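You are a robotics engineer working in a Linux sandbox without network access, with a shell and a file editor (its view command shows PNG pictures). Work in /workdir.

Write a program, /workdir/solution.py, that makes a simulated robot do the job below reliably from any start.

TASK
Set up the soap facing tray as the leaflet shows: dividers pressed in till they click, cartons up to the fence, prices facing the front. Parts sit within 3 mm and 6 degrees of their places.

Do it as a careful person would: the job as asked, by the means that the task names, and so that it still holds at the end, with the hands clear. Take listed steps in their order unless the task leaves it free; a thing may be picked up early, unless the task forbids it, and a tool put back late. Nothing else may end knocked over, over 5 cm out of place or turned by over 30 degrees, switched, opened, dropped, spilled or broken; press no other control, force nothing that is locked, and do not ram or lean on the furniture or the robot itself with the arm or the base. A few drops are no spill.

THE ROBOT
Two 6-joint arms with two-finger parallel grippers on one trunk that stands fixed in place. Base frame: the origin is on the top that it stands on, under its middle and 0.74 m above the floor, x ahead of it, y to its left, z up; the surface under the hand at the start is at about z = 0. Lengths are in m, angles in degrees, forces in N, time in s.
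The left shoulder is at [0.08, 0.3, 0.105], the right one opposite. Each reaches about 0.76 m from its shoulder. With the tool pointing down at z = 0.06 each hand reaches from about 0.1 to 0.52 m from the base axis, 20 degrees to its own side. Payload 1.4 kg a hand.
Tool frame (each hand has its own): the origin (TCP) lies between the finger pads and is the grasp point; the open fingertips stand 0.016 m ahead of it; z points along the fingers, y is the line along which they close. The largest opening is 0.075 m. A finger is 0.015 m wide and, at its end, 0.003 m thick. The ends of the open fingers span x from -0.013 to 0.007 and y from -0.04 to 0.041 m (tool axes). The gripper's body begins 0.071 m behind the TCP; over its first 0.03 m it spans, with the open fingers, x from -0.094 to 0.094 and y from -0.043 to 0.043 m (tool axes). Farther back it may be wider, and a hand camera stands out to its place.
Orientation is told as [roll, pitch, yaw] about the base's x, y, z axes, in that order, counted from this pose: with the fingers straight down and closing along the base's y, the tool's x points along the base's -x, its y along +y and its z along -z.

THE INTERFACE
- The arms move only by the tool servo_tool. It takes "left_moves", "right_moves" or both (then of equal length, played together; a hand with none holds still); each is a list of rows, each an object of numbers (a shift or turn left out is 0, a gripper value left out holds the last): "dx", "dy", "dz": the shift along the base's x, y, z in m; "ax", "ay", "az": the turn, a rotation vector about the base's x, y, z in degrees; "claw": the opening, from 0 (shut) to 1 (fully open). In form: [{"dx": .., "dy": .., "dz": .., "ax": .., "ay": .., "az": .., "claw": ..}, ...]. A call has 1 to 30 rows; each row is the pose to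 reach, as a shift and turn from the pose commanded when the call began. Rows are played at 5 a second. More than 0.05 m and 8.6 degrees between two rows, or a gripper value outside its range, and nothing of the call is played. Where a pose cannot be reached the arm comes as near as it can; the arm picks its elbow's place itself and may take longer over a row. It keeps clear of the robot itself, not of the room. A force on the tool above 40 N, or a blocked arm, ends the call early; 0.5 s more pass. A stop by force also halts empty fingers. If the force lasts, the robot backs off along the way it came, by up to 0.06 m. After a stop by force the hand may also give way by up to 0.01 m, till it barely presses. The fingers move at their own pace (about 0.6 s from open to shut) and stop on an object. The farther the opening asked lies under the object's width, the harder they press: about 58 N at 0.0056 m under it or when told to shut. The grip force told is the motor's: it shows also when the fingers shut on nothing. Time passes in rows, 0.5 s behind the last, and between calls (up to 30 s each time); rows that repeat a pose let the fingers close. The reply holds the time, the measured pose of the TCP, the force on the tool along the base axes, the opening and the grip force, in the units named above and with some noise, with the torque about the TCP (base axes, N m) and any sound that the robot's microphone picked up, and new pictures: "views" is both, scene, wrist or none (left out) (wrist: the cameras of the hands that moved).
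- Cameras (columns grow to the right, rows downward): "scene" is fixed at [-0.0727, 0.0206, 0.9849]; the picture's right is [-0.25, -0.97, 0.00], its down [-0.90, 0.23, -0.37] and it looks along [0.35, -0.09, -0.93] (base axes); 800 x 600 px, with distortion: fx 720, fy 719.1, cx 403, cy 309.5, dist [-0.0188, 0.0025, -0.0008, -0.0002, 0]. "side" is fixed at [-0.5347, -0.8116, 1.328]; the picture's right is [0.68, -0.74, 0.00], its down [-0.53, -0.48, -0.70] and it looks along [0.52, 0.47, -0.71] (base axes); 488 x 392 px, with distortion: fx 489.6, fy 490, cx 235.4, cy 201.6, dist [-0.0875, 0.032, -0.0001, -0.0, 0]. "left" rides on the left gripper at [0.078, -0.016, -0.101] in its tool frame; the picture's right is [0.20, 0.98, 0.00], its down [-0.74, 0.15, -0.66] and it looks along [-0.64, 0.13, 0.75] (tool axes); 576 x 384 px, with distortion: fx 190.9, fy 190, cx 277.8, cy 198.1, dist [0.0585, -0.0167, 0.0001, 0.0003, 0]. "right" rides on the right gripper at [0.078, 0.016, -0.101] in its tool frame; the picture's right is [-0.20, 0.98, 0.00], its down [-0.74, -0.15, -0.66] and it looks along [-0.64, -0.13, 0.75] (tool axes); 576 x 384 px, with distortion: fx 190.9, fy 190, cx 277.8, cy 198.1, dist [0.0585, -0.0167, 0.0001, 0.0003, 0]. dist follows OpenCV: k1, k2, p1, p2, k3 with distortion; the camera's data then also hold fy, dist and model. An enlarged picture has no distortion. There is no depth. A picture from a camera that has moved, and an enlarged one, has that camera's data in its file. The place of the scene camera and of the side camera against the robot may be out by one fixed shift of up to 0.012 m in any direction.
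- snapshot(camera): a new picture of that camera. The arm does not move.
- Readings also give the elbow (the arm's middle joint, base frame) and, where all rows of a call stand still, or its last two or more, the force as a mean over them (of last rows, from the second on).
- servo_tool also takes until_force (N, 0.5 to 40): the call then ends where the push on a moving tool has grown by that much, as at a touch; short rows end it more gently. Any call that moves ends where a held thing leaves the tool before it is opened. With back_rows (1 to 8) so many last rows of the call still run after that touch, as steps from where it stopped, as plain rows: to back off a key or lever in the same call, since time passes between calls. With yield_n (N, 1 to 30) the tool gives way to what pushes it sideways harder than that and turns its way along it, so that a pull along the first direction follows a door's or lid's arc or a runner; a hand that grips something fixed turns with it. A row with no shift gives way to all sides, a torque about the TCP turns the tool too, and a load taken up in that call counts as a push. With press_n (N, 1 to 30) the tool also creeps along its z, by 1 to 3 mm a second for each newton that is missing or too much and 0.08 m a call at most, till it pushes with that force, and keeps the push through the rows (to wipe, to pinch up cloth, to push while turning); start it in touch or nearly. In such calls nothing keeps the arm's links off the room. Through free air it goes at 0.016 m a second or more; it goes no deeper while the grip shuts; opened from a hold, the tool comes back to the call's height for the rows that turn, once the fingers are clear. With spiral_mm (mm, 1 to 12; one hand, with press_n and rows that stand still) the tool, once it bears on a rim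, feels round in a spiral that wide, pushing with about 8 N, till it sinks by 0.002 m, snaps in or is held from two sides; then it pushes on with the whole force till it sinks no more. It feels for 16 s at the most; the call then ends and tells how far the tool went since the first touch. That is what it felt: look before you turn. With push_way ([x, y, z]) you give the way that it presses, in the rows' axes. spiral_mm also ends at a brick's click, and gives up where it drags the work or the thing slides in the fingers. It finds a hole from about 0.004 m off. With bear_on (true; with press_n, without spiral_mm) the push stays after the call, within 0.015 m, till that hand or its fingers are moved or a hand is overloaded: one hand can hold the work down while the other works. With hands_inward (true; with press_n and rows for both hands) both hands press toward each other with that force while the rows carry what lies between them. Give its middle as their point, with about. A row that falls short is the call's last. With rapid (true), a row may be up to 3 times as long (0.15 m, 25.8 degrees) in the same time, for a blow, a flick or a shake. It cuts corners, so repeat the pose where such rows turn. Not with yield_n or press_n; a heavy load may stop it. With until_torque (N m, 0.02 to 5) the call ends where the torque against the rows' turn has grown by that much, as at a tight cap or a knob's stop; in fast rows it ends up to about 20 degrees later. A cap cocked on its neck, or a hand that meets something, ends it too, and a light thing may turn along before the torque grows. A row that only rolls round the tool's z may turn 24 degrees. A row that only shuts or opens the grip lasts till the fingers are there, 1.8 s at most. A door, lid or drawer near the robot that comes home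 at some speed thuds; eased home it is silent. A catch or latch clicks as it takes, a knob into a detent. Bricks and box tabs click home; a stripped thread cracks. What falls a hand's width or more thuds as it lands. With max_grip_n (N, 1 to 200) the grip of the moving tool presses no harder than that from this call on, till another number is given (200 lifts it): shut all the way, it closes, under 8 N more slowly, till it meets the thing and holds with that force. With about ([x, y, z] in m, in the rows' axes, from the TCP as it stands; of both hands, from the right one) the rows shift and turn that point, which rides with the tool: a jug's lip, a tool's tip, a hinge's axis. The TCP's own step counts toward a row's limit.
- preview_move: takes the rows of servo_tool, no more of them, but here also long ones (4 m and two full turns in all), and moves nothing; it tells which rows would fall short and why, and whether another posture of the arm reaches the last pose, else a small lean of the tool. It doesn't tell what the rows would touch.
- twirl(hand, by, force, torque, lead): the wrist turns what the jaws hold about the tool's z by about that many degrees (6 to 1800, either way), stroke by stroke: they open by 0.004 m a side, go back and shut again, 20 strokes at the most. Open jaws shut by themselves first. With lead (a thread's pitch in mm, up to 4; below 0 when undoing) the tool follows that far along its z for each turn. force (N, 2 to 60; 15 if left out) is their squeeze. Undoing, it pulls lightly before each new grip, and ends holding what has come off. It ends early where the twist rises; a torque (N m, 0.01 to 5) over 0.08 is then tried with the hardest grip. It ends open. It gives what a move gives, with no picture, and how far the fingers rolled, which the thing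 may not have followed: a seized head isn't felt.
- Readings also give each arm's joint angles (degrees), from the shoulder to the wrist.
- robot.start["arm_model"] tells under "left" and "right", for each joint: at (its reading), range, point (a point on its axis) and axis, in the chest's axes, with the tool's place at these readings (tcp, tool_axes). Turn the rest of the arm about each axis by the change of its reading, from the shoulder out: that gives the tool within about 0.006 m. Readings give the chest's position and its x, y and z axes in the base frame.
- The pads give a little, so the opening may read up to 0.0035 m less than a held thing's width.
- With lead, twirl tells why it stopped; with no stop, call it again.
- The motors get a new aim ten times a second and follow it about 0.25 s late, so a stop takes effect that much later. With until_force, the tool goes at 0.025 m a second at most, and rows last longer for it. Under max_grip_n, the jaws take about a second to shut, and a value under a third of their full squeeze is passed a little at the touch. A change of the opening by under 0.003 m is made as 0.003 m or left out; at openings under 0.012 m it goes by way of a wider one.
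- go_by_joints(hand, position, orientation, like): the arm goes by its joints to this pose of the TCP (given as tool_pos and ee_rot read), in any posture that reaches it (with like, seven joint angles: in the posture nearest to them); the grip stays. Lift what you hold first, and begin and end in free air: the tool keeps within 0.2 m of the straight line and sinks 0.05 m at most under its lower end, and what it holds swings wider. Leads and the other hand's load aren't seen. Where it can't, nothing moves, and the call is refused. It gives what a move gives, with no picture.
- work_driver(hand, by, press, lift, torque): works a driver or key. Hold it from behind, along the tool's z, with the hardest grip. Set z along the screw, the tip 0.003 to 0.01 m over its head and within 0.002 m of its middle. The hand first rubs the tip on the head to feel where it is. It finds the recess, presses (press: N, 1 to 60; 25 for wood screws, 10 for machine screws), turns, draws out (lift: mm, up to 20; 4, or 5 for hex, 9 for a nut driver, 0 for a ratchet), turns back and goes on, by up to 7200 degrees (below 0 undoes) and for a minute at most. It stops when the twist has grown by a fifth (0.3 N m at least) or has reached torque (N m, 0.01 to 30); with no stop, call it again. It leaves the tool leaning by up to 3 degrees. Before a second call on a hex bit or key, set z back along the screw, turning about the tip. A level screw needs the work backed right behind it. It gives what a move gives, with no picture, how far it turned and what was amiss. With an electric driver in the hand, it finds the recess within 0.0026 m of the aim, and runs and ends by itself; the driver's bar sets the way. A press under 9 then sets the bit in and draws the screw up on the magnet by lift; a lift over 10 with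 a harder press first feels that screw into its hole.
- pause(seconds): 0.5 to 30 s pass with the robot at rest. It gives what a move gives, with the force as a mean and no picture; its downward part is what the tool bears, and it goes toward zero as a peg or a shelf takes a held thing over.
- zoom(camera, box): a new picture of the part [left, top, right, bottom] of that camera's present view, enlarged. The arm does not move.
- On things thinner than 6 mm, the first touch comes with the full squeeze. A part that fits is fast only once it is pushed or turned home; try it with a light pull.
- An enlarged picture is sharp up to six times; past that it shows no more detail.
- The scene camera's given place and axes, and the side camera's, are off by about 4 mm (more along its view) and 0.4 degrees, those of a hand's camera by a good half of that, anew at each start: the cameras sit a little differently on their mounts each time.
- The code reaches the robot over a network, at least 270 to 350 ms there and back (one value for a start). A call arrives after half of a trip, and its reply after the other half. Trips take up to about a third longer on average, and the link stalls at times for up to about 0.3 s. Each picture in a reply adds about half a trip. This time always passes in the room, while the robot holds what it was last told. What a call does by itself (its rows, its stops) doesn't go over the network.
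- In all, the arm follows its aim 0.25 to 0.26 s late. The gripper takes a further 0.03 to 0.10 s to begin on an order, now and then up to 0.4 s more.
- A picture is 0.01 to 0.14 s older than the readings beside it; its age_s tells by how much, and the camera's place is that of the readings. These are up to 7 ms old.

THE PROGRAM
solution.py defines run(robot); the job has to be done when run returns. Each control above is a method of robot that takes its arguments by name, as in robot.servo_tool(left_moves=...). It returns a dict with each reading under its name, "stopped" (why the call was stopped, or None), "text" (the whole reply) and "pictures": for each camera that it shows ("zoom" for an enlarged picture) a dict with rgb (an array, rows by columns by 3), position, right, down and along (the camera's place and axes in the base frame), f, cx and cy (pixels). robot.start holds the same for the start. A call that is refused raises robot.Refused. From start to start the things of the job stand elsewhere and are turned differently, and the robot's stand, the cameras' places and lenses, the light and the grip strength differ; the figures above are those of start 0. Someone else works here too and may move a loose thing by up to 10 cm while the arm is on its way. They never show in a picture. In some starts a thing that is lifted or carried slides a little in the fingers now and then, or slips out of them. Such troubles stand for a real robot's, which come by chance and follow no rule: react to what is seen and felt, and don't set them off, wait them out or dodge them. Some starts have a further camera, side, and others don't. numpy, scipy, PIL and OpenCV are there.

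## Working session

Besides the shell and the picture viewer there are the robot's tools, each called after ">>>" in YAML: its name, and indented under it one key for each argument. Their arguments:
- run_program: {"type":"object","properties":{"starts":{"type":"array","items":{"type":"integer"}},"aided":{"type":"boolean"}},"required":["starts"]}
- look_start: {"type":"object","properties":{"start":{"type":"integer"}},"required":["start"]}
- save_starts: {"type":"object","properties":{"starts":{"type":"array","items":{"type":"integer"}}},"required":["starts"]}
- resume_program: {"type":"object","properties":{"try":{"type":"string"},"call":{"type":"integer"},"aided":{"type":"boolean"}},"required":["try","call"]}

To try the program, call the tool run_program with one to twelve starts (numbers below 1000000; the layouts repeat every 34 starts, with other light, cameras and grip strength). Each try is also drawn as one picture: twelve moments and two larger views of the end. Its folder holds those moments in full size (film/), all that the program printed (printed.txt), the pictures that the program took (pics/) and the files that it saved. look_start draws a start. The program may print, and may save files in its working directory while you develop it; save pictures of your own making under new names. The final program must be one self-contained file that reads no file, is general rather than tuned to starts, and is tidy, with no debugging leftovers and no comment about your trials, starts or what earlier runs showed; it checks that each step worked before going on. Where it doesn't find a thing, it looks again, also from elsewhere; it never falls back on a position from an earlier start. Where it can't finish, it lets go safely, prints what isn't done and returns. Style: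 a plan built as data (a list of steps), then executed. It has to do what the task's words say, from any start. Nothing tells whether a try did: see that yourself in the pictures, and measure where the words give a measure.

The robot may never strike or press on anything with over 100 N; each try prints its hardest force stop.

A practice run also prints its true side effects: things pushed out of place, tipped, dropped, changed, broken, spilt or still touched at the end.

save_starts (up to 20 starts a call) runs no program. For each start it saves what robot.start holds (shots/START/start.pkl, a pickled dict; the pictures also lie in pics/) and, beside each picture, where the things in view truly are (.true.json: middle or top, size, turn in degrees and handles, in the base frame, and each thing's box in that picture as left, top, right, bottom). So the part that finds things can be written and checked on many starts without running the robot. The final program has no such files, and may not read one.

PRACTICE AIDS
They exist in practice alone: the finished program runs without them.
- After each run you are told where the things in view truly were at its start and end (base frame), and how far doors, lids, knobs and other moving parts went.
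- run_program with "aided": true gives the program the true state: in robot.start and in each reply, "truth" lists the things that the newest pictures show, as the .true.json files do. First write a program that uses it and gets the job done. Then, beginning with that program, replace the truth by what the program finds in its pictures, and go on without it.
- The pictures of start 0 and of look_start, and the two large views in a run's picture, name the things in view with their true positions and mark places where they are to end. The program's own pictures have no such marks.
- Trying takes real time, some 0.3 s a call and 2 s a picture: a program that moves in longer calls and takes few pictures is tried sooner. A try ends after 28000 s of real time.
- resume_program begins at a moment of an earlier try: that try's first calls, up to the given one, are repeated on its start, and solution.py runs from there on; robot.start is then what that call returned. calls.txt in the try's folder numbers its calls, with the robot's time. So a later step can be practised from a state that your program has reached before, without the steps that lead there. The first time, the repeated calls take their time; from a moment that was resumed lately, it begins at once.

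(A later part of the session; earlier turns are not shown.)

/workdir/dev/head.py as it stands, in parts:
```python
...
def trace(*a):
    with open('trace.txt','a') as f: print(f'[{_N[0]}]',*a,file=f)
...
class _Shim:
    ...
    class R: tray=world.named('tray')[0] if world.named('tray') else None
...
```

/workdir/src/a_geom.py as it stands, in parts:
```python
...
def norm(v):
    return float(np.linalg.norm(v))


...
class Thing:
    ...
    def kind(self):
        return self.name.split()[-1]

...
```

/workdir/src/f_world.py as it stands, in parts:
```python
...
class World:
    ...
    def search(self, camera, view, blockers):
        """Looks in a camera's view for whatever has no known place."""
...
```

```bash
cd /workdir; cat > dev/judge.py <<'EOF'
"""paste 'truly, at the end' lines on stdin: errors in the tray frame (mm, deg)"""
import sys,re,numpy as np
for line in sys.stdin:
    T=[(n.strip(),np.array(eval(p))*1000,float(a)) for n,p,a in re.findall(r'(?:: |; )([a-z ]+) middle (\[[^\]]*\]), turned (-?[\d.]+)',line)]
    if not T: continue
    _,c,yaw=next(t for t in T if 'base' in t[0]); r=np.radians(yaw); R=np.array([[np.cos(r),np.sin(r)],[-np.sin(r),np.cos(r)]])
    L={'pink':-70,'green':0,'yellow':70}; out=[]; worst=0
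    for n,p,a in T:
        if 'base' in n: continue
        xy=R@(p-c)[:2]; k=n.split()[-1]
        G={'sled':[(x,-21,37) for x in L.values()],'fence':[(0,-49.4,27.5)],'divider':[(x,3.4,33) for x in(-105,-35,35,105)]}.get(k) or ([(L[n.split()[0]],-49.4,40)] if k=='ticket' else [(L[n.split()[0]],y,50) for y in(-27.8,3.2)])
        e=min((np.r_[xy,p[2]]-g for g in G),key=np.linalg.norm); per=360 if k in('sled','ticket') else 180
        da=(a-yaw+per/2)%per-per/2; worst=max(worst,np.linalg.norm(e))
        out.append(f"{n.split()[0][0]}{k[0]}({e[0]:.1f},{e[1]:.1f},{e[2]:.0f}|{da:.0f})"+('!!' if np.linalg.norm(e)>2.5 or abs(da)>4 else ''))
    print(f'worst {worst:.1f} n={len(out)}',' '.join(out))
EOF
python dev/judge.py <<'EOF'
truly, at the end (base frame, m): facing tray base middle [0.393, -0.018, 0.016], turned -94.0 degrees; pull sled middle [0.376, 0.053, 0.037], turned -94.0 degrees; pull sled middle [0.366, -0.086, 0.037], turned -95.0 degrees; pull sled middle [0.373, -0.017, 0.037], turned -94.0 degrees; front fence middle [0.344, -0.014, 0.028], turned -94.0 degrees; pink price ticket middle [0.348, 0.053, 0.04], turned -94.0 degrees; pink soap carton middle [0.371, 0.055, 0.05], turned -93.0 degrees; pink soap carton middle [0.401, 0.05, 0.05], turned 86.0 degrees; green price ticket middle [0.344, -0.015, 0.04], turned -94.0 degrees; green soap carton middle [0.365, -0.016, 0.05], turned -94.0 degrees; green soap carton middle [0.396, -0.018, 0.05], turned 85.0 degrees; yellow price ticket middle [0.339, -0.086, 0.04], turned -94.0 degrees; yellow soap carton middle [0.39, -0.088, 0.05], turned -94.0 degrees; yellow soap carton middle [0.36, -0.086, 0.05], turned -94.0 degrees; lane divider middle [0.403, 0.086, 0.033], turned -94.0 degrees; lane divider middle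 [0.398, 0.017, 0.033], turned -94.0 degrees
truly, at the end (base frame, m): facing tray base middle [0.392, -0.012, 0.016], turned -91.0 degrees; pull sled middle [0.372, 0.058, 0.037], turned -91.0 degrees; pull sled middle [0.371, -0.012, 0.037], turned -92.0 degrees; pull sled middle [0.369, -0.081, 0.037], turned -91.0 degrees; front fence middle [0.343, -0.011, 0.028], turned -91.0 degrees; pink price ticket middle [0.343, 0.057, 0.04], turned -91.0 degrees; pink soap carton middle [0.365, 0.059, 0.05], turned -90.0 degrees; pink soap carton middle [0.397, 0.058, 0.05], turned -91.0 degrees; green price ticket middle [0.342, -0.011, 0.04], turned -91.0 degrees; green soap carton middle [0.395, -0.012, 0.05], turned -92.0 degrees; green soap carton middle [0.364, -0.011, 0.05], turned -91.0 degrees; yellow price ticket middle [0.341, -0.082, 0.04], turned -91.0 degrees; yellow soap carton middle [0.361, -0.08, 0.05], turned 88.0 degrees; yellow soap carton middle [0.394, -0.082, 0.05], turned -91.0 degrees; lane divider middle [0.396, 0.093, 0.033], turned -91.0 degrees; lane divider middle [0.395, 0.023, 0.033], turned -91.0 degrees
EOF
sed -n 305,400p runs/023_start3/trace.txt | cut -c1-220
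```

```text
worst 2.4 n=15 ps(0.4,-0.9,0|0) ps(-0.3,-1.2,0|-1) ps(0.4,1.0,0|0) ff(-0.6,0.2,0|0) pt(2.3,-0.4,0|0) pc(-1.3,0.8,0|1) pc(1.6,0.0,0|0) gt(0.4,0.3,0|0) gc(-0.0,-0.3,0|0) gc(-0.2,-0.2,0|-1) yt(1.6,0.3,0|0) yc(0.0,-1.3,0|0) yc(0.1,-0.4,0|0) ld(0.6,-0.7,0|0) ld(-0.3,-0.9,0|0)
worst 2.5 n=15 ps(0.4,-0.2,0|0) ps(0.4,0.0,0|-1) ps(-0.6,-0.8,0|0) ff(-0.1,0.4,0|0) pt(1.9,-0.8,0|0) pc(-0.5,-0.4,0|1) pc(-0.1,0.6,0|0) gt(-0.1,-0.6,0|0) gc(-0.1,-0.2,0|-1) gc(-0.5,-0.2,0|0) yt(0.9,-0.4,0|0) yc(-1.5,-2.0,0|-1) yc(-0.0,0.0,0|0) ld(-0.1,-1.2,0|0) ld(-0.0,-1.0,0|0)
[316] RESULT fence False [0. 0. 0. 0. 0. 0.]
[321]    seated tray 0.73 0.2 [0.  0.  0.2] 
[321]    seated fence 0.88 0.2 [0.  0.8 0.5]  true [ -0.2 -49.2  28. ] tilt 0 est-true [-0.6 -0.3 -0.5]
[321]    seated sled 0.55 0.2 [-0.   0.  -0.8]  true [  0.5 -20.   37. ] tilt 0 est-true [-0.3  0.2  0. ]
[321]    seated sled 0.53 0.2 [-0.   0.1  1.8]  true [-69.5 -22.4  37. ] tilt 0 est-true [-0.6  0.9  0. ]
[321]    seated sled 0.52 0.2 [-0.   0.  -0.6]  true [ 69.9 -21.7  37. ] tilt 0 est-true [-0.2  0.   0. ]
[321]    review yellow ticket 0.48 123 [-1.9  0.8]
[321] ===== ('pink ticket', (-70, -49.4, 40)) 1 715
[321] route 2.3 pink ticket [0.289 0.04  0.005] [('left', [[1.0, 0.0, 0.0], [0.0, 0.98, -0.17], [0.0, -0.01, 0.0]]), ('right', [[-0.0, -1.0, -0.0], [-0.34, 0.0, -0.94], [0.0, 0.0, 0.02]])] last  
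[323] look l OK tra:0.74/445 fen:0.86/269 sle:0.70/63 rai:0.60/527 tic:0.70/207 hand [-0.4  0.2 -1.6  0.2  0.2  0.2] part [ 1.7 -0.   0.1 -0.  -0.  -0.3]  true [ -54.8 -108.5    8. ] tilt 69 est-true [-0.8  0.6 -2.7]
[325] look l OK tra:0.73/293 rai:0.30/451 fen:0.78/189 sle:0.56/45 tic:0.54/244 hand [ 0.5 -0.2 -0.1 -0.1 -0.   0.2] part [ 1.6 -0.1  0.2 -0.   0.   0.1]  true [ -54.8 -108.5    8. ] tilt 69 est-true [-0.8  2.2 -2.4]
[326]    trim False 1.13 [ 0.   -0.19  0.    0.    0.36  0.46] [ 46.45  18.11 103.85  51.06  97.87  49.26]
[327]    trim False 0.87 [ 0.    0.16  0.    0.   -0.24  0.  ] [ 46.2   18.93 105.47  48.32  97.74  48.67]
[327] at grasp [-0.7 -0.3 -0.8  1.9  1.9  0.7]
[328] closed 0.0475 0.048
[332]    slip? 0.28 0.91 [ 0.  -1.2 -1.9 19.1 -0.1  0.2]
[332] SLID
[332] look l OK tra:0.79/673 div:0.90/70 sle:0.37/151 div:0.79/133 tic:0.28/189 hand [-1.1 -1.7 -0.4 -0.   0.  -0.4] grip [ 2.   0.  -0.6 -0.1  0.7 -0.1]  true [-105.2   24.   143. ] tilt 42 est-true [-1.1  1.6 -2. ]
[335] look r OK sle:0.81/114 div:1.00/30 div:0.75/46 sta:0.84/115 tic:0.53/34 hand [-1.1  1.1 -1.5  0.   0.2  0.2] part [ 0.6  0.1  1.8 -0.3  0.   0.2]  true [-106.2   23.9  142. ] tilt 42 est-true [-0.6  2.1  0.7]
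[336]    trim False 1.77 [0.   0.   0.   0.   0.83 0.25] [ 55.49  10.98 100.43  10.84 119.38  45.97]
[337]    trim False 1.44 [ 0.    0.    0.    0.27  0.   -0.31] [ 55.57  10.94 100.42  10.62 120.4   46.36]
[338]    trim False 1.04 [ 0.    0.    0.    0.    0.15 -0.75] [ 55.67  10.97 100.36  10.81 120.36  45.86]
[339]    trim False 1.61 [ 0.    0.    0.    0.   -0.62 -0.41] [ 55.58  10.98 100.34  10.76 120.82  45.19]
[340]    trim False 0.96 [0.   0.   0.   0.27 0.46 0.93] [ 55.6   10.95 100.41  10.58 119.96  44.84]
[341] look r OK sle:0.95/78 div:1.00/14 div:0.85/15 sta:0.89/105 tic:0.47/53 hand [-1.1  1.4 -1.   0.1  0.1  0.1] part [ 0.2 -0.2  0.5 -0.1 -0.1  0.2]  true [-106.2   23.9  142. ] tilt 42 est-true [-1.   2.3  1.1]
[342]    trim False 0.69 [0.   0.   0.   0.   0.24 1.31] [ 53.56  14.29  99.37   7.38 118.09  43.73]
[343] closed 0.0097 0.010400000000000001
[346]    slip? 0.43 0.46 [-1.3  0.1 -1.1  0.  -1.5  0. ]
[346]    slip? 0.43 0.76 [-3.8  0.7 -3.4  0.1 -1.5 -0.4]
[346] SLID
[346] look r OK sle:0.89/56 sta:0.74/80 tic:0.43/84 hand [-0.6  0.8 -0.6  0.1  0.1  0.1] grip [-0.  -0.4  0.4  0.   0.1 -0.2]  true [-108.3   25.7  145. ] tilt 43 est-true [-1.4  5.9 -0.7]
[349]    slip? 0.54 0.62 [-4.1  0.9 -2.9  0.2  1.3 -0.3]
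[349] look r OK sle:0.84/170 div:0.61/121 div:0.84/77 sle:0.54/112 tra:0.78/490 tic:0.54/78 hand [ 0.8 -1.6 -0.3 -0.3 -0.1  0.1] grip [-0.4 -0.3  0.6  0.  -0.6  0.1]  true [-66.4 -49.3 125. ] tilt 2 est-true [-1.4  0.6 -
[351] descent (0, 0.0223) [ 0.6  0.1  0.3  0.5 -1.1 -0.9] [-2.6 -4.  -1.8]
[352]    slip? 0.53 0.58 [-0.4  0.1 -0.2 -0.1  0.4 -0.2]
[352] look r OK sle:0.90/166 div:0.71/149 div:0.93/72 fen:0.63/80 tra:0.77/496 tic:0.53/74 hand [ 2.4 -2.6 -0.3 -0.2 -0.  -0.2] grip [ 0.1 -0.4  0.2  0.1 -0.4 -0. ]  true [-67.6 -47.3  63. ] tilt 1 est-true [-0.5  0.1  0
[352]    trim False 3.87 [ 0.    0.39  0.   -0.33 -0.4   0.  ] [ 51.24  33.52  69.45  57.04  78.84 -37.19]
[353]    trim False 1.28 [ 0.    0.    0.    0.   -0.36  0.17] [ 51.1   33.77  69.6   56.59  78.5  -37.42]
[354]    trim False 0.68 [ 0.    0.    0.    0.15 -0.14  0.  ] [ 51.08  33.81  69.68  56.33  78.22 -37.2 ]
[355]    slip? 0.57 0.57 [0.3 0.1 0.2 0.1 0.2 0.1]
[355] look r OK sle:0.88/169 div:0.70/152 div:0.95/73 fen:0.64/83 tra:0.76/493 tic:0.57/74 hand [ 0.6 -0.7 -0.8 -0.1  0.1  0. ] grip [ 0.1 -0.3  0.1  0.  -0.6  0.1]  true [-69.5 -48.5  61. ] tilt 0 est-true [-1.   0.7  0
[355]    trim False 1.35 [ 0.    0.    0.    0.17 -0.26 -0.51] [ 51.13  33.75  69.63  56.4   78.3  -37.05]
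[355]    trim True 0.93 [ 0.    0.    0.    0.12 -0.26 -0.27] [ 51.13  33.75  69.63  56.4   78.3  -37.05]
[356]    trim True 0.84 [ 0.    0.    0.   -0.09  0.18  0.  ] [ 51.16  33.79  69.57  56.67  77.91 -37.45]
[357]    trim True 1.32 [0.   0.   0.   0.28 0.   0.43] [ 51.11  33.67  69.75  56.09  78.07 -37.46]
[358]    trim True 3.02 [ 0.    0.    0.    0.26 -0.82 -0.17] [ 50.8   33.77  69.7   56.19  78.08 -37.24]
[359]    trim True 1.88 [0.   0.   0.   0.   0.81 0.49] [ 51.04  33.64  69.88  56.25  77.09 -37.55]
[360]    trim True 2.32 [ 0.    0.    0.   -0.23 -0.67 -0.35] [ 50.81  33.74  69.96  56.45  77.96 -37.07]
[361]    trim True 1.17 [0.   0.   0.   0.12 0.35 0.  ] [ 50.97  33.63  70.29  55.81  77.31 -37.35]
[362]    trim True 0.69 [ 0.    0.    0.   -0.11 -0.14  0.  ] [ 50.9   33.65  70.47  55.87  77.65 -37.39]
[363]    trim True 1.49 [ 0.    0.    0.    0.    0.31 -0.5 ] [ 51.02  33.77  70.44  55.89  77.35 -37.4 ]
[364] dropped 0 1.49 [-2.2  0.3 10.5 -1.3 30.3  3.9] [-3.5 -4.6  0.4]
[365]    trim True 1.87 [ 0.    0.    0.   -0.26  0.32 -0.2 ] [ 51.49  32.67  73.88  52.5   78.55 -37.01]
[366]    trim True 0.78 [ 0.    0.    0.   -0.21  0.    0.07] [ 51.38  32.65  73.86  52.44  78.66 -37.1 ]
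[367] down [ 0.1  1.   9.6  4.9 -2.4 -1. ] [4.6 4.5 8.8]
[367] TROUBLE the pink ticket sticks in its guides
[372]    seated tray 0.73 0.2 [ 0.  -0.  -0.3] 
[372]    seated fence 0.88 0.2 [-0.1 -0.2 -0.1]  true [ -0.2 -49.2  28. ] tilt 0 est-true [-0.4 -0.4 -0.5]
[372]    seated sled 0.54 0.2 [-0.  -0.   0.8]  true [  0.6 -20.   37. ] tilt 0 est-true [-0.2  0.2  0. ]
[372]    seated sled 0.53 0.2 [-0.  -0.1 -0.7]  true [-69.5 -22.4  37. ] tilt 0 est-true [-0.5  0.9  0. ]
[372]    seated sled 0.53 0.2 [ 0.  -0.1 -0.8]  true [ 69.9 -21.7  37. ] tilt 0 est-true [-0.1  0.   0. ]
[372] ===== ('pink ticket', (-70, -49.4, 40)) 2 853
[372] route 1.4 pink ticket [ 0.273 -0.424  0.228] [('right', [[0.0, -1.0, -0.0], [-0.33, -0.0, -0.94], [0.0, -0.0, 0.02]])] last  
[374]    slip? 0.56 0.62 [-1.9  0.3 -1.3 -0.1  0.7 -0. ]
[374] look r OK sle:0.84/187 div:0.94/78 div:0.76/124 sle:0.39/100 tra:0.75/484 tic:0.56/76 hand [ 1.  -0.1 -0.5  0.   0.  -0.1] grip [-0.4 -0.3  0.5  0.1 -0.6  0.1]  true [-73.4 -49.8 118. ] tilt 0 est-true [-1.6  1.   
[376] descent (0, 0.0223) [-1.5 -1.3 -1.6 -7.7  1.5 -0.2] [-2.2 -2.4 -1.7]
[377]    slip? 0.62 0.57 [ 1.  -0.1  0.6  0.  -0.  -0.1]
[377] look r OK sle:0.89/162 div:0.71/154 div:0.98/72 fen:0.66/86 tra:0.79/493 tic:0.62/76 hand [ 0.6 -1.7 -0.9 -0.1  0.1  0. ] grip [ 0.6 -0.4 -0.3  0.1 -0.3  0.1]  true [-67.2 -51.4  60. ] tilt 1 est-true [0.1 0.9 0.8]
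[377]    trim False 1.7 [ 0.    0.    0.   -0.54  0.   -0.22] [ 51.57  33.34  70.14  56.72  78.9  -37.07]
[378]    trim False 1.64 [ 0.    0.    0.   -0.45 -0.26  0.21] [ 51.41  33.24  70.51  56.19  78.87 -37.41]
[379]    trim False 1.63 [ 0.    0.    0.    0.29 -0.62 -0.29] [ 51.13  33.28  70.35  55.65  78.57 -37.13]
[380]    trim False 2.44 [ 0.    0.21  0.   -0.24 -0.15 -0.24] [ 51.09  33.23  70.15  56.34  77.99 -37.26]
[381]    trim False 1.84 [0.38 0.   0.   0.   0.86 0.21] [ 51.05  33.4   70.03  56.28  77.81 -37.56]
[382]    slip? 0.58 0.56 [ 0.3  0.   0.3 -0.   0.2 -0.1]
[382] look r OK sle:0.90/170 div:0.95/78 div:0.69/157 fen:0.58/85 tra:0.77/474 tic:0.58/75 hand [-0.2 -0.6  0.1 -0.   0.   0.1] grip [ 0.5 -0.4 -0.3  0.1 -0.3  0.1]  true [-71.2 -51.7  62. ] tilt 1 est-true [-0.2  0.9  0
[382]    trim False 3.04 [-0.41  0.28  0.    0.    0.33  0.  ] [ 51.42  33.36  69.95  56.31  77.96 -37.53]
[383]    trim False 1.92 [0.   0.   0.   0.   0.36 0.36] [ 51.    33.44  70.06  56.18  78.02 -37.6 ]
[383]    trim True 1.0 [0.   0.   0.   0.   0.24 0.  ] [ 51.    33.44  70.06  56.18  78.02 -37.6 ]
[384]    trim True 0.58 [ 0.    0.    0.    0.   -0.09  0.2 ] [ 51.09  33.43  69.81  56.38  78.59 -37.62]
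[385]    trim True 0.87 [0.   0.   0.   0.   0.   0.74] [ 50.93  33.4   69.75  56.3   78.34 -37.34]
[386]    trim True 0.7 [0.   0.   0.   0.17 0.   0.  ] [ 50.94  33.46  69.67  56.24  78.33 -36.76]
[387]    trim True 0.42 [0.   0.   0.   0.   0.   0.15] [ 50.92  33.47  69.44  56.59  78.34 -36.72]
[388] dropped 1 0.42 [  0.2   0.8  15.4 -13.6  16.4  -8.2] [-4.5 -3.9  0.9]
[391] pushed [-0.2  1.6 16.5 -8.2 21.3 -8.4] [ 1.3  2.1 -0.6]
[393]    slip? 0.56 0.6 [ 1.2 -0.   0.8  0.1 -0.2 -0.2]
[393] look r OK sle:0.89/171 div:0.98/73 div:0.65/154 fen:0.58/84 tra:0.77/499 tic:0.56/75 hand [ 0.9 -1.1 -1.2 -0.1  0.2 -0.1] grip [ 0.5 -0.4 -0.3 -0.1 -0.3  0. ]  true [-71.4 -48.7  59. ] tilt 1 est-true [0.  0.4 0.3]
[393]    trim False 2.9 [ 0.   -2.51  4.05 -3.18  0.59 -0.7 ] [ 50.97  34.68  68.41  57.18  78.03 -36.51]
[394]    trim False 1.52 [ 0.    0.    0.   -0.29 -0.17  0.  ] [ 50.94  32.19  72.53  54.05  78.71 -37.18]
[395]    trim False 0.89 [ 0.    0.    0.    0.21 -0.28  0.  ] [ 50.82  32.16  72.36  53.83  78.59 -37.17]
[396]    slip? 0.53 0.53 [-0.5  0.1 -0.4 -0.2  0.5 -0.1]
[396] look r OK sle:0.86/169 div:0.93/73 div:0.64/159 fen:0.62/95 tra:0.74/477 tic:0.53/73 hand [ 2.2 -2.2 -0.4 -0.1  0.  -0.3] grip [-0.1 -0.4  0.3  0.1 -0.5 -0. ]  true [-69.5 -47.5  61. ] tilt 1 est-true [-1.   0.9 -0
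[396]    trim False 1.81 [-0.47  0.    0.    0.38 -0.49 -0.17] [ 51.24  32.26  72.11  54.    78.71 -37.05]
[396]    trim True 3.01 [0.   0.   0.   0.44 0.67 0.  ] [ 51.24  32.26  72.11  54.    78.71 -37.05]
[397]    trim True 0.96 [ 0.    0.    0.    0.   -0.25  0.23] [ 51.02  32.19  71.95  54.55  79.15 -37.2 ]
[398]    trim True 1.47 [ 0.    0.    0.    0.   -0.4   0.18] [ 50.84  32.15  71.84  54.64  78.91 -37.06]
[399]    trim True 1.27 [ 0.    0.    0.    0.29 -0.25 -0.51] [ 50.81  32.11  71.83  54.44  78.61 -36.73]
```

```bash
cd /workdir; sed -n 778,840p runs/023_start3/trace.txt | cut -c1-220; echo; sed -n 60,90p runs/023_start4/trace.txt | cut -c1-220
```

```text
[736]    seated sled 0.72 0.2 [ 0.1 -0.1 -2.4]  true [-69.5 -22.4  37. ] tilt 0 est-true [-0.4  0.7  0. ]
[736]    seated sled 0.75 0.2 [0.1 0.  0.2]  true [ 69.9 -21.7  37. ] tilt 0 est-true [-0.2 -0.  -0. ]
[736]    seated pink carton 0.94 0.2 [ 0.1  0.1 -0.4]  true [-71.1 -27.6  50. ] tilt 0 est-true [-0.2 -0.4 -0. ]
[736]    seated pink ticket 0.85 0.2 [ 0.1  0.  -0.8]  true [-67.3 -50.4  40. ] tilt 0 est-true [-0.8 -0.1 -0. ]
[736]    seated green carton 0.82 0.2 [ 0.  -0.2 -0. ]  true [  0.2 -28.1  50. ] tilt 0 est-true [ 0.5 -0.4  0. ]
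[736]    seated green ticket 0.84 0.2 [ 0.1  0.1 -1.5]  true [  0.8 -49.1  40. ] tilt 0 est-true [-0.8 -1.3 -0. ]
[736]    seated yellow carton 0.93 0.2 [-0.2 -1.3 -1.3]  true [ 70.3 -27.6  50. ] tilt 0 est-true [ 0.6 -0.6  0. ]
[736]    seated yellow ticket 0.84 0.2 [-0.2 -0.1  1.9]  true [ 72.  -48.6  40. ] tilt 0 est-true [-0.2 -1.5 -0. ]
[736] ===== ('pink carton', (-70, 3.4, 50)) 1 1699
[736] route 1.5 pink carton [ 0.532 -0.225  0.036] [('right', [[1.0, 0.0, 0.0], [0.0, -0.5, -0.87], [0.0, 0.0, 0.03]])] last  
[738] look r OK car:0.88/271 hand [ 1.  -0.6  0.4  0.3 -0.2 -0.1] part [-0.1  1.4  0.1 -0.2  0.1 -0.2]  true [188.6 155.   36. ] tilt 0 est-true [ 0.1 -1.4  0.1]
[740] look r OK car:0.88/261 hand [ 0.2 -0.2 -0.6  0.1  0.1 -0.1] part [-0.1  0.2  0.1 -0.2  0.  -0.2]  true [188.6 155.   36. ] tilt 0 est-true [-0.1 -1.6  0.1]
[741]    trim False 0.67 [ 0.    0.    0.    0.    0.   -0.75] [  8.82  27.39  79.86  41.93  79.37 -24.93]
[742]    trim False 1.11 [ 0.    0.19  0.   -0.25 -0.26  0.  ] [  8.59  27.82  85.31  35.93  79.13 -25.  ]
[742] at grasp [ 0.7  0.9 -1.1 -0.8  1.4  0.5]
[743] closed 0.0498 0.05
[744] TROUBLE the right hand cannot come over its goal
[748]    seated tray 0.81 0.2 [-0.   0.   0.1] 
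[748]    seated fence 0.62 0.2 [-0.  -0.   2.1]  true [ -0.2 -49.2  28. ] tilt 0 est-true [-0.6  0.2 -0.5]
[748]    seated sled 0.73 0.2 [-0.  -0.  -0.1]  true [  0.5 -20.   37. ] tilt 0 est-true [-0.3  0.1  0. ]
[748]    seated sled 0.75 0.2 [0.  0.1 2.4]  true [-69.5 -22.4  37. ] tilt 0 est-true [-0.5  0.8  0. ]
[748]    seated sled 0.76 0.2 [-0.  -0.1  1. ]  true [ 69.9 -21.7  37. ] tilt 0 est-true [-0.2 -0.1 -0. ]
[748]    seated pink carton 0.93 0.2 [ 0.  -0.1  0. ]  true [-71.1 -27.6  50. ] tilt 0 est-true [-0.2 -0.4 -0. ]
[748]    seated pink ticket 0.84 0.2 [ 0.  -0.   1.8]  true [-67.3 -50.4  40. ] tilt 0 est-true [-0.8 -0.1 -0. ]
[748]    seated green carton 0.81 0.2 [ 0.  -0.   0.6]  true [  0.2 -28.1  50. ] tilt 0 est-true [ 0.5 -0.4  0. ]
[748]    seated green ticket 0.83 0.2 [-0. -0.  0.]  true [  0.8 -49.1  40. ] tilt 0 est-true [-0.8 -1.3 -0. ]
[748]    seated yellow carton 0.92 0.2 [ 0.   0.1 -0. ]  true [ 70.3 -27.6  50. ] tilt 0 est-true [ 0.4 -0.6  0. ]
[748]    seated yellow ticket 0.85 0.2 [0.  0.2 1.5]  true [ 72.  -48.6  40. ] tilt 0 est-true [-0.4 -1.5 -0. ]
[748] ===== ('pink carton', (-70, 3.4, 50)) 2 1730
[748] route 2.4 pink carton [ 0.274 -0.421  0.219] [('right', [[1.0, 0.0, 0.0], [0.0, -0.5, -0.87], [0.0, 0.0, 0.03]])] last  
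[748] TROUBLE the right hand cannot come over its goal
[750]    seated tray 0.81 0.2 [-0.  -0.  -0.2] 
[750]    seated fence 0.57 0.2 [ 0.  -0.1 -0.9]  true [ -0.2 -49.2  28. ] tilt 0 est-true [-0.6  0.2 -0.5]
[750]    seated sled 0.72 0.2 [0.  0.  0.9]  true [  0.6 -20.   37. ] tilt 0 est-true [-0.3  0.1  0. ]
[750]    seated sled 0.72 0.2 [-0.  -0.1 -2.5]  true [-69.5 -22.4  37. ] tilt 0 est-true [-0.4  0.8  0. ]
[750]    seated sled 0.78 0.2 [ 0.1 -0.1 -3.4]  true [ 69.9 -21.7  37. ] tilt 0 est-true [-0.1  0.  -0. ]
[750]    seated pink carton 0.93 0.2 [-0.   0.1 -0. ]  true [-71.1 -27.6  50. ] tilt 0 est-true [-0.2 -0.4 -0. ]
[750]    seated pink ticket 0.86 0.2 [-0.  -0.  -0.8]  true [-67.3 -50.4  40. ] tilt 0 est-true [-0.8 -0.  -0. ]
[750]    seated green carton 0.74 0.2 [0.1 0.3 0.8]  true [  0.2 -28.1  50. ] tilt 0 est-true [ 0.2 -0.4  0. ]
[750]    seated green ticket 0.83 0.2 [ 0.  -0.  -0.4]  true [  0.8 -49.1  40. ] tilt 0 est-true [-0.8 -1.3 -0. ]
[750]    seated yellow carton 0.93 0.2 [ 0.  -0.1  1.9]  true [ 70.4 -27.6  50. ] tilt 0 est-true [ 0.5 -0.6  0. ]
[750]    seated yellow ticket 0.84 0.2 [-0.  -0.2  1. ]  true [ 72.  -48.6  40. ] tilt 0 est-true [-0.2 -1.5 -0. ]
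[750] ===== ('pink carton', (-70, 3.4, 50)) 3 1735
[750] route 2.5 pink carton [ 0.274 -0.421  0.219] [('right', [[1.0, 0.0, 0.0], [0.0, -0.5, -0.87], [0.0, 0.0, 0.03]])] [0.16  0.03  0.036]  
[752]    slip? 0.73 0.74 [ 0.1  0.2  0.1 -0.2  0.1 -0.1]
[752] look r OK rai:0.60/214 fen:0.00/8 rac:0.81/136 car:0.73/295 hand [ 1.1 -3.  -0.7 -0.4 -0.2 -0.3] grip [ 1.  -0.3 -0.9 -0.1 -0.7 -0.2]  true [ -26.9 -234.8  135. ] tilt 1 est-true [-4.  -0.6  1.5]
[754]    slip? 0.63 0.63 [-0.   0.1  0.1 -0.1 -0.   0.1]
[754] look r OK rai:0.44/262 rac:0.73/143 car:0.63/272 hand [ 0.5 -1.2 -0.8 -0.2 -0.1 -0. ] grip [ 1.2 -0.3 -1.  -0.2 -1.1 -0.2]  true [ -29.8 -236.    62. ] tilt 1 est-true [-5.4 -1.5  1. ]
[760] look r OK rai:0.52/288 rac:0.86/466 car:0.75/275 hand [ 0.5 -0.4 -0.8  0.3  0.2  0. ] part [-1.1  0.5  0.3 -0.2 -0.1  0.1]  true [ -30.8 -236.1   36. ] tilt 0 est-true [-5.1 -0.9  0.3]
[765]    seated tray 0.81 0.2 [-0.   0.  -0.1] 
[765]    seated fence 0.67 0.2 [ 0.1  0.  -0.8]  true [ -0.2 -49.2  28. ] tilt 0 est-true [-0.6  0.3 -0.5]
[765]    seated sled 0.72 0.2 [ 0.   0.  -0.1]  true [  0.6 -20.   37. ] tilt 0 est-true [-0.3  0.1  0. ]
[765]    seated sled 0.74 0.2 [0.  0.1 1.1]  true [-69.5 -22.5  37. ] tilt 0 est-true [-0.5  0.8  0. ]
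[765]    seated sled 0.75 0.2 [-0.   0.1  2. ]  true [ 69.9 -21.6  37. ] tilt 0 est-true [-0.2 -0.  -0. ]
[766]    seated pink carton 0.9 0.2 [ 0.2 -4.   4.1]  true [ -30.8 -236.1   36. ] tilt 0 est-true [-1.2 -0.4  0.3]
[766]    seated pink carton 0.94 0.2 [ 0.  -0.   0.3]  true [-71.1 -27.6  50. ] tilt 0 est-true [-0.2 -0.4 -0. ]
[766]    seated pink ticket 0.85 0.2 [ 0.  -0.  -0.7]  true [-67.3 -50.4  40. ] tilt 0 est-true [-0.8 -0.  -0. ]
[766]    seated green carton 0.83 0.2 [-0.  -0.2 -1.5]  true [  0.2 -28.1  50. ] tilt 0 est-true [ 0.4 -0.4  0. ]
[766]    seated green ticket 0.82 0.2 [ 0.  -0.  -0.2]  true [  0.8 -49.1  40. ] tilt 0 est-true [-0.7 -1.3 -0. ]
[766]    seated yellow carton 0.92 0.2 [ 0.   0.  -0.6]  true [ 70.4 -27.6  50. ] tilt 0 est-true [ 0.5 -0.6  0. ]
[766]    seated yellow ticket 0.81 0.2 [ 0.1  0.2 -2.4]  true [ 72.  -48.6  40. ] tilt 0 est-true [-0.5 -1.4 -0. ]
[766] ===== ('pink carton', (-70, 3.4, 50)) 4 1767
[766] route 0.7 pink carton [0.16  0.026 0.036] [('left', [[-1.0, -0.0, -0.0], [0.0, 0.34, -0.94], [0.0, -0.0, 0.03]])] last  

[58] look l OK fen:0.98/72 sta:0.98/146 car:0.70/53 sle:0.95/122 tra:0.87/1822 div:0.70/53 hand [ 0.  -0.7  0.7 -0.  -0.1 -0.1] grip [-1.   0.2  0.   0.2 -0.3  0.1] 
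[58]    trim False 5.68 [ 0.    0.   -0.89  0.39  0.    0.  ] [ 56.26  52.53  41.82  65.69 114.85  55.74]
[59]    trim False 4.09 [ 0.    0.    0.7  -0.32  0.    0.  ] [ 56.24  52.78  39.69  66.82 114.85  55.78]
[60]    trim False 3.58 [ 0.    0.   -0.53  0.3   0.    0.  ] [ 56.25  52.58  41.33  65.89 114.78  55.76]
[61]    trim False 1.8 [ 0.    0.    0.    0.   -0.32  0.  ] [ 56.18  52.69  40.38  66.59 114.82  55.72]
[61]    trim True 1.16 [ 0.    0.    0.   -0.17 -0.28 -0.49] [ 56.18  52.69  40.38  66.59 114.82  55.72]
[62]    trim True 0.81 [0.   0.   0.   0.   0.25 0.3 ] [ 56.14  52.62  40.55  66.38 114.21  55.16]
[63]    trim True 2.09 [ 0.    0.    0.    0.49  0.   -0.14] [ 56.12  52.61  40.59  65.8  114.4   55.4 ]
[64]    trim True 1.08 [0.   0.   0.   0.35 0.   0.28] [ 56.13  52.62  40.58  65.96 114.46  55.05]
[65]    trim True 1.64 [0.   0.   0.   0.44 0.   0.  ] [ 56.11  52.51  40.81  65.68 114.39  55.22]
[66]    trim True 0.54 [0.   0.   0.   0.18 0.   0.13] [ 56.1   52.74  40.4   66.26 114.37  55.22]
[67]    trim True 0.41 [ 0.    0.    0.    0.   -0.12 -0.13] [ 56.08  52.55  40.48  66.4  114.42  55.47]
[68] dropped 0 0.41 [ 0.5 -0.5 11.9 15.6  7.8  2.5] [-1.   2.1  0.5]
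[70] down [-0.5 -0.2  0.7 32.6 21.2  2.7] [-2.5  4.7 -0.2]
[71] press 16 [0. 0. 0.] [-5.8  7.2 13.9] [-0.19 -0.44 -0.  ] [ 390.  -114.    44.4]
[72] HEARD  snap
[72] press 19 [-0.13 -0.31  0.  ] [-3.9  4.1 16.3] [-0.37 -0.5  -0.  ] [ 390.5 -114.4   43. ]
[75] TROUBLE the left arm cannot keep a straight line there
[80]    review rail 0.5 162 [-0.9 -0. ]
[80] ===== ('divider', (35, 3.4, 33)) 1 187
[80] route 0.5 divider [0.24  0.254 0.033] [('left', [[-1.0, -0.0, -0.0], [0.0, 0.34, -0.94], [0.0, -0.0, 0.01]])] last  
[82] look l OK div:0.89/113 div:0.93/110 rac:0.78/890 sle:0.89/113 div:0.84/104 hand [-0.  -1.   1.1 -0.4  0.1  0. ] part [ 0.1  0.2 -0.1  0.2  0.  -0.2] 
[84] look l OK div:0.92/111 rac:0.69/918 div:0.93/109 sle:0.95/101 div:0.85/102 hand [ 0.2 -0.6  0.  -0.1  0.1 -0. ] part [-0.2  0.1 -0.  -0.1 -0.1 -0.1] 
[85]    trim False 0.28 [ 0.   -0.26  0.    0.    0.    0.  ] [ 19.   -29.3  136.64  54.49 102.65  39.43]
[86]    trim False 1.21 [ 0.   -0.38  0.    0.    0.    0.36] [ 19.02 -27.8  142.48  47.84 102.67  39.7 ]
[86] at grasp [  0.8  -0.3   1.   -4.2 -10.6   2.4]
[87] closed 0.0031 0.004
[91]    slip? 0.75 0.78 [ 0.1 -0.4  1.   0.   0.1  0.1]
[91] look l OK div:0.73/103 fen:0.95/102 sta:0.94/139 car:0.96/132 tra:0.84/1474 div:0.75/49 hand [ 0.6  1.4  0.6  0.1 -0.   0. ] grip [ 0.6  0.3 -0.1  0.3 -0.2  0.1] 
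[93] descent (0, 0.0211) [ 1.  -0.9  1.5 -1.6 -0.4  2.7] [ 3.  -3.5  1.1]
[94]    slip? 0.73 0.75 [ 0.   0.1  0.6  2.  -0.1 -0.1]
```

```bash
cd /workdir; cat > dev/t_bias.py <<'EOF'
import sys,re,glob,numpy as np,collections
np.set_printoptions(precision=1,suppress=True,linewidth=200)
for d in [d for a in sys.argv[1:] for d in sorted(glob.glob(f'/workdir/runs/{a}*'))]:
    S=collections.defaultdict(list); last={}
    for l in open(d+'/trace.txt'):
        m=re.search(r'seated (.*?) ([\d.]+) [\d.]+ \[.*true \[(.*?)\] tilt \d+ est-true \[(.*?)\]',l)
        if m:
            t=np.array(m[3].split(),float); e=np.array(m[4].split(),float)
            if abs(t[1])<60 and np.abs(e).max()<5:
                k=(m[1].split()[-1],int(round(t[0]/70)),int(t[1]>-10)); S[k].append(e[:2]); last[k]=t
    print(d[14:])
    for kind in('sled','fence','ticket','carton'):
        print('  ',kind.ljust(6),' '.join(f'{np.mean(v,0)}±{np.std(v,0).max():.1f}' for k,v in sorted(S.items()) if k[0]==kind))
    nom={'sled':-21,'fence':-49.4,'ticket':-49.4}
    print('   true off:',' '.join(f"{k[0][0]}{np.hypot(t[0]-70*k[1],t[1]-nom.get(k[0],3.2 if k[2] else -27.8)):.1f}" for k,t in sorted(last.items())))
EOF
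python dev/t_bias.py 015_start0 016_start8 018_start5 022 023
```

```text
015_start0
   sled   
   fence  
   ticket 
   carton 
   true off: 
016_start8
   sled   
   fence  
   ticket 
   carton 
   true off: 
018_start5
   sled   
   fence  
   ticket 
   carton 
   true off: 
022_start2
   sled   [0.4 0.6]±0.1 [0.  0.8]±0.2 [0.9 0.7]±0.1
   fence  [1.7 1. ]±0.3
   ticket [ 0.7 -1.1]±0.9 [ 0.9 -0.2]±0.7 [ 0.8 -0.4]±1.1
   carton [0.1 0.6]±0.1 [0.2 0.6]±0.1 [0.2 0.2]±0.1 [-0.3  1.3]±0.1 [0.1 1.2]±0.1 [0.  1.4]±0.0
   true off: c1.4 c0.7 c1.3 c2.4 c3.1 c2.1 f1.3 s1.1 s2.1 s2.1 t0.7 t2.3 t1.5
022_start9
   sled   [-0.2  0.7]±0.1 [0.2 0.8]±0.2 [-0.4  0.2]±0.1
   fence  [-0.3  0.5]±0.3
   ticket [0.1 1.1]±0.4 [-0.7  0.5]±0.5 [-0.6  0.1]±0.1
   carton [0.2 1.3]±0.1 [0.2 1.1]±0.1 [-0.3  0.7]±0.1 [-0.  0.]±0.1 [-0.5  0.3]±0.2 [ 0.2 -0.7]±0.2
   true off: c2.7 c1.7 c2.8 c1.2 c3.0 c0.7 d34.7 f1.0 s0.7 s2.1 s0.4 t1.4 t1.7 t0.9
023_start3
   sled   [-0.5  0.8]±0.1 [-0.3  0.2]±0.1 [-0.2  0. ]±0.1
   fence  [-0.5  0.1]±0.2
   ticket [-0.6 -0.2]±0.3 [-0.8 -1.1]±0.3 [-0.3 -1.3]±0.3
   carton [-0.2 -0.3]±0.3 [-0.7  0.5]±0.0 [ 0.4 -0.4]±0.1 [0.3 0.6]±0.1 [ 0.5 -0.6]±0.1 [-0.1  0.2]±0.0
   true off: c1.1 c1.7 c0.4 c0.3 c0.4 c0.8 f0.3 s1.6 s1.2 s0.6 t2.9 t0.9 t2.2
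023_start4
   sled   [-0.9  0.7]±0.0 [-0.4  0.1]±0.2 [ 0.2 -0.1]±0.1
   fence  [-0.7  0.3]±0.3
   ticket [-0.3  0.4]±0.3 [ 0.1 -0.2]±0.3 [ 0.2 -0.2]±0.3
   carton [0.2 0.1]±0.1 [0.2 0. ]±0.1 [ 0.  -0.3]±0.0 [-0.3 -0.2]±0.0 [0.5 0.1]±0.4 [0.1 0.1]±0.3
   true off: c0.7 c0.5 c0.5 c0.2 c2.4 c0.1 f0.4 s0.5 s0.4 s0.9 t2.1 t0.6 t0.9
```

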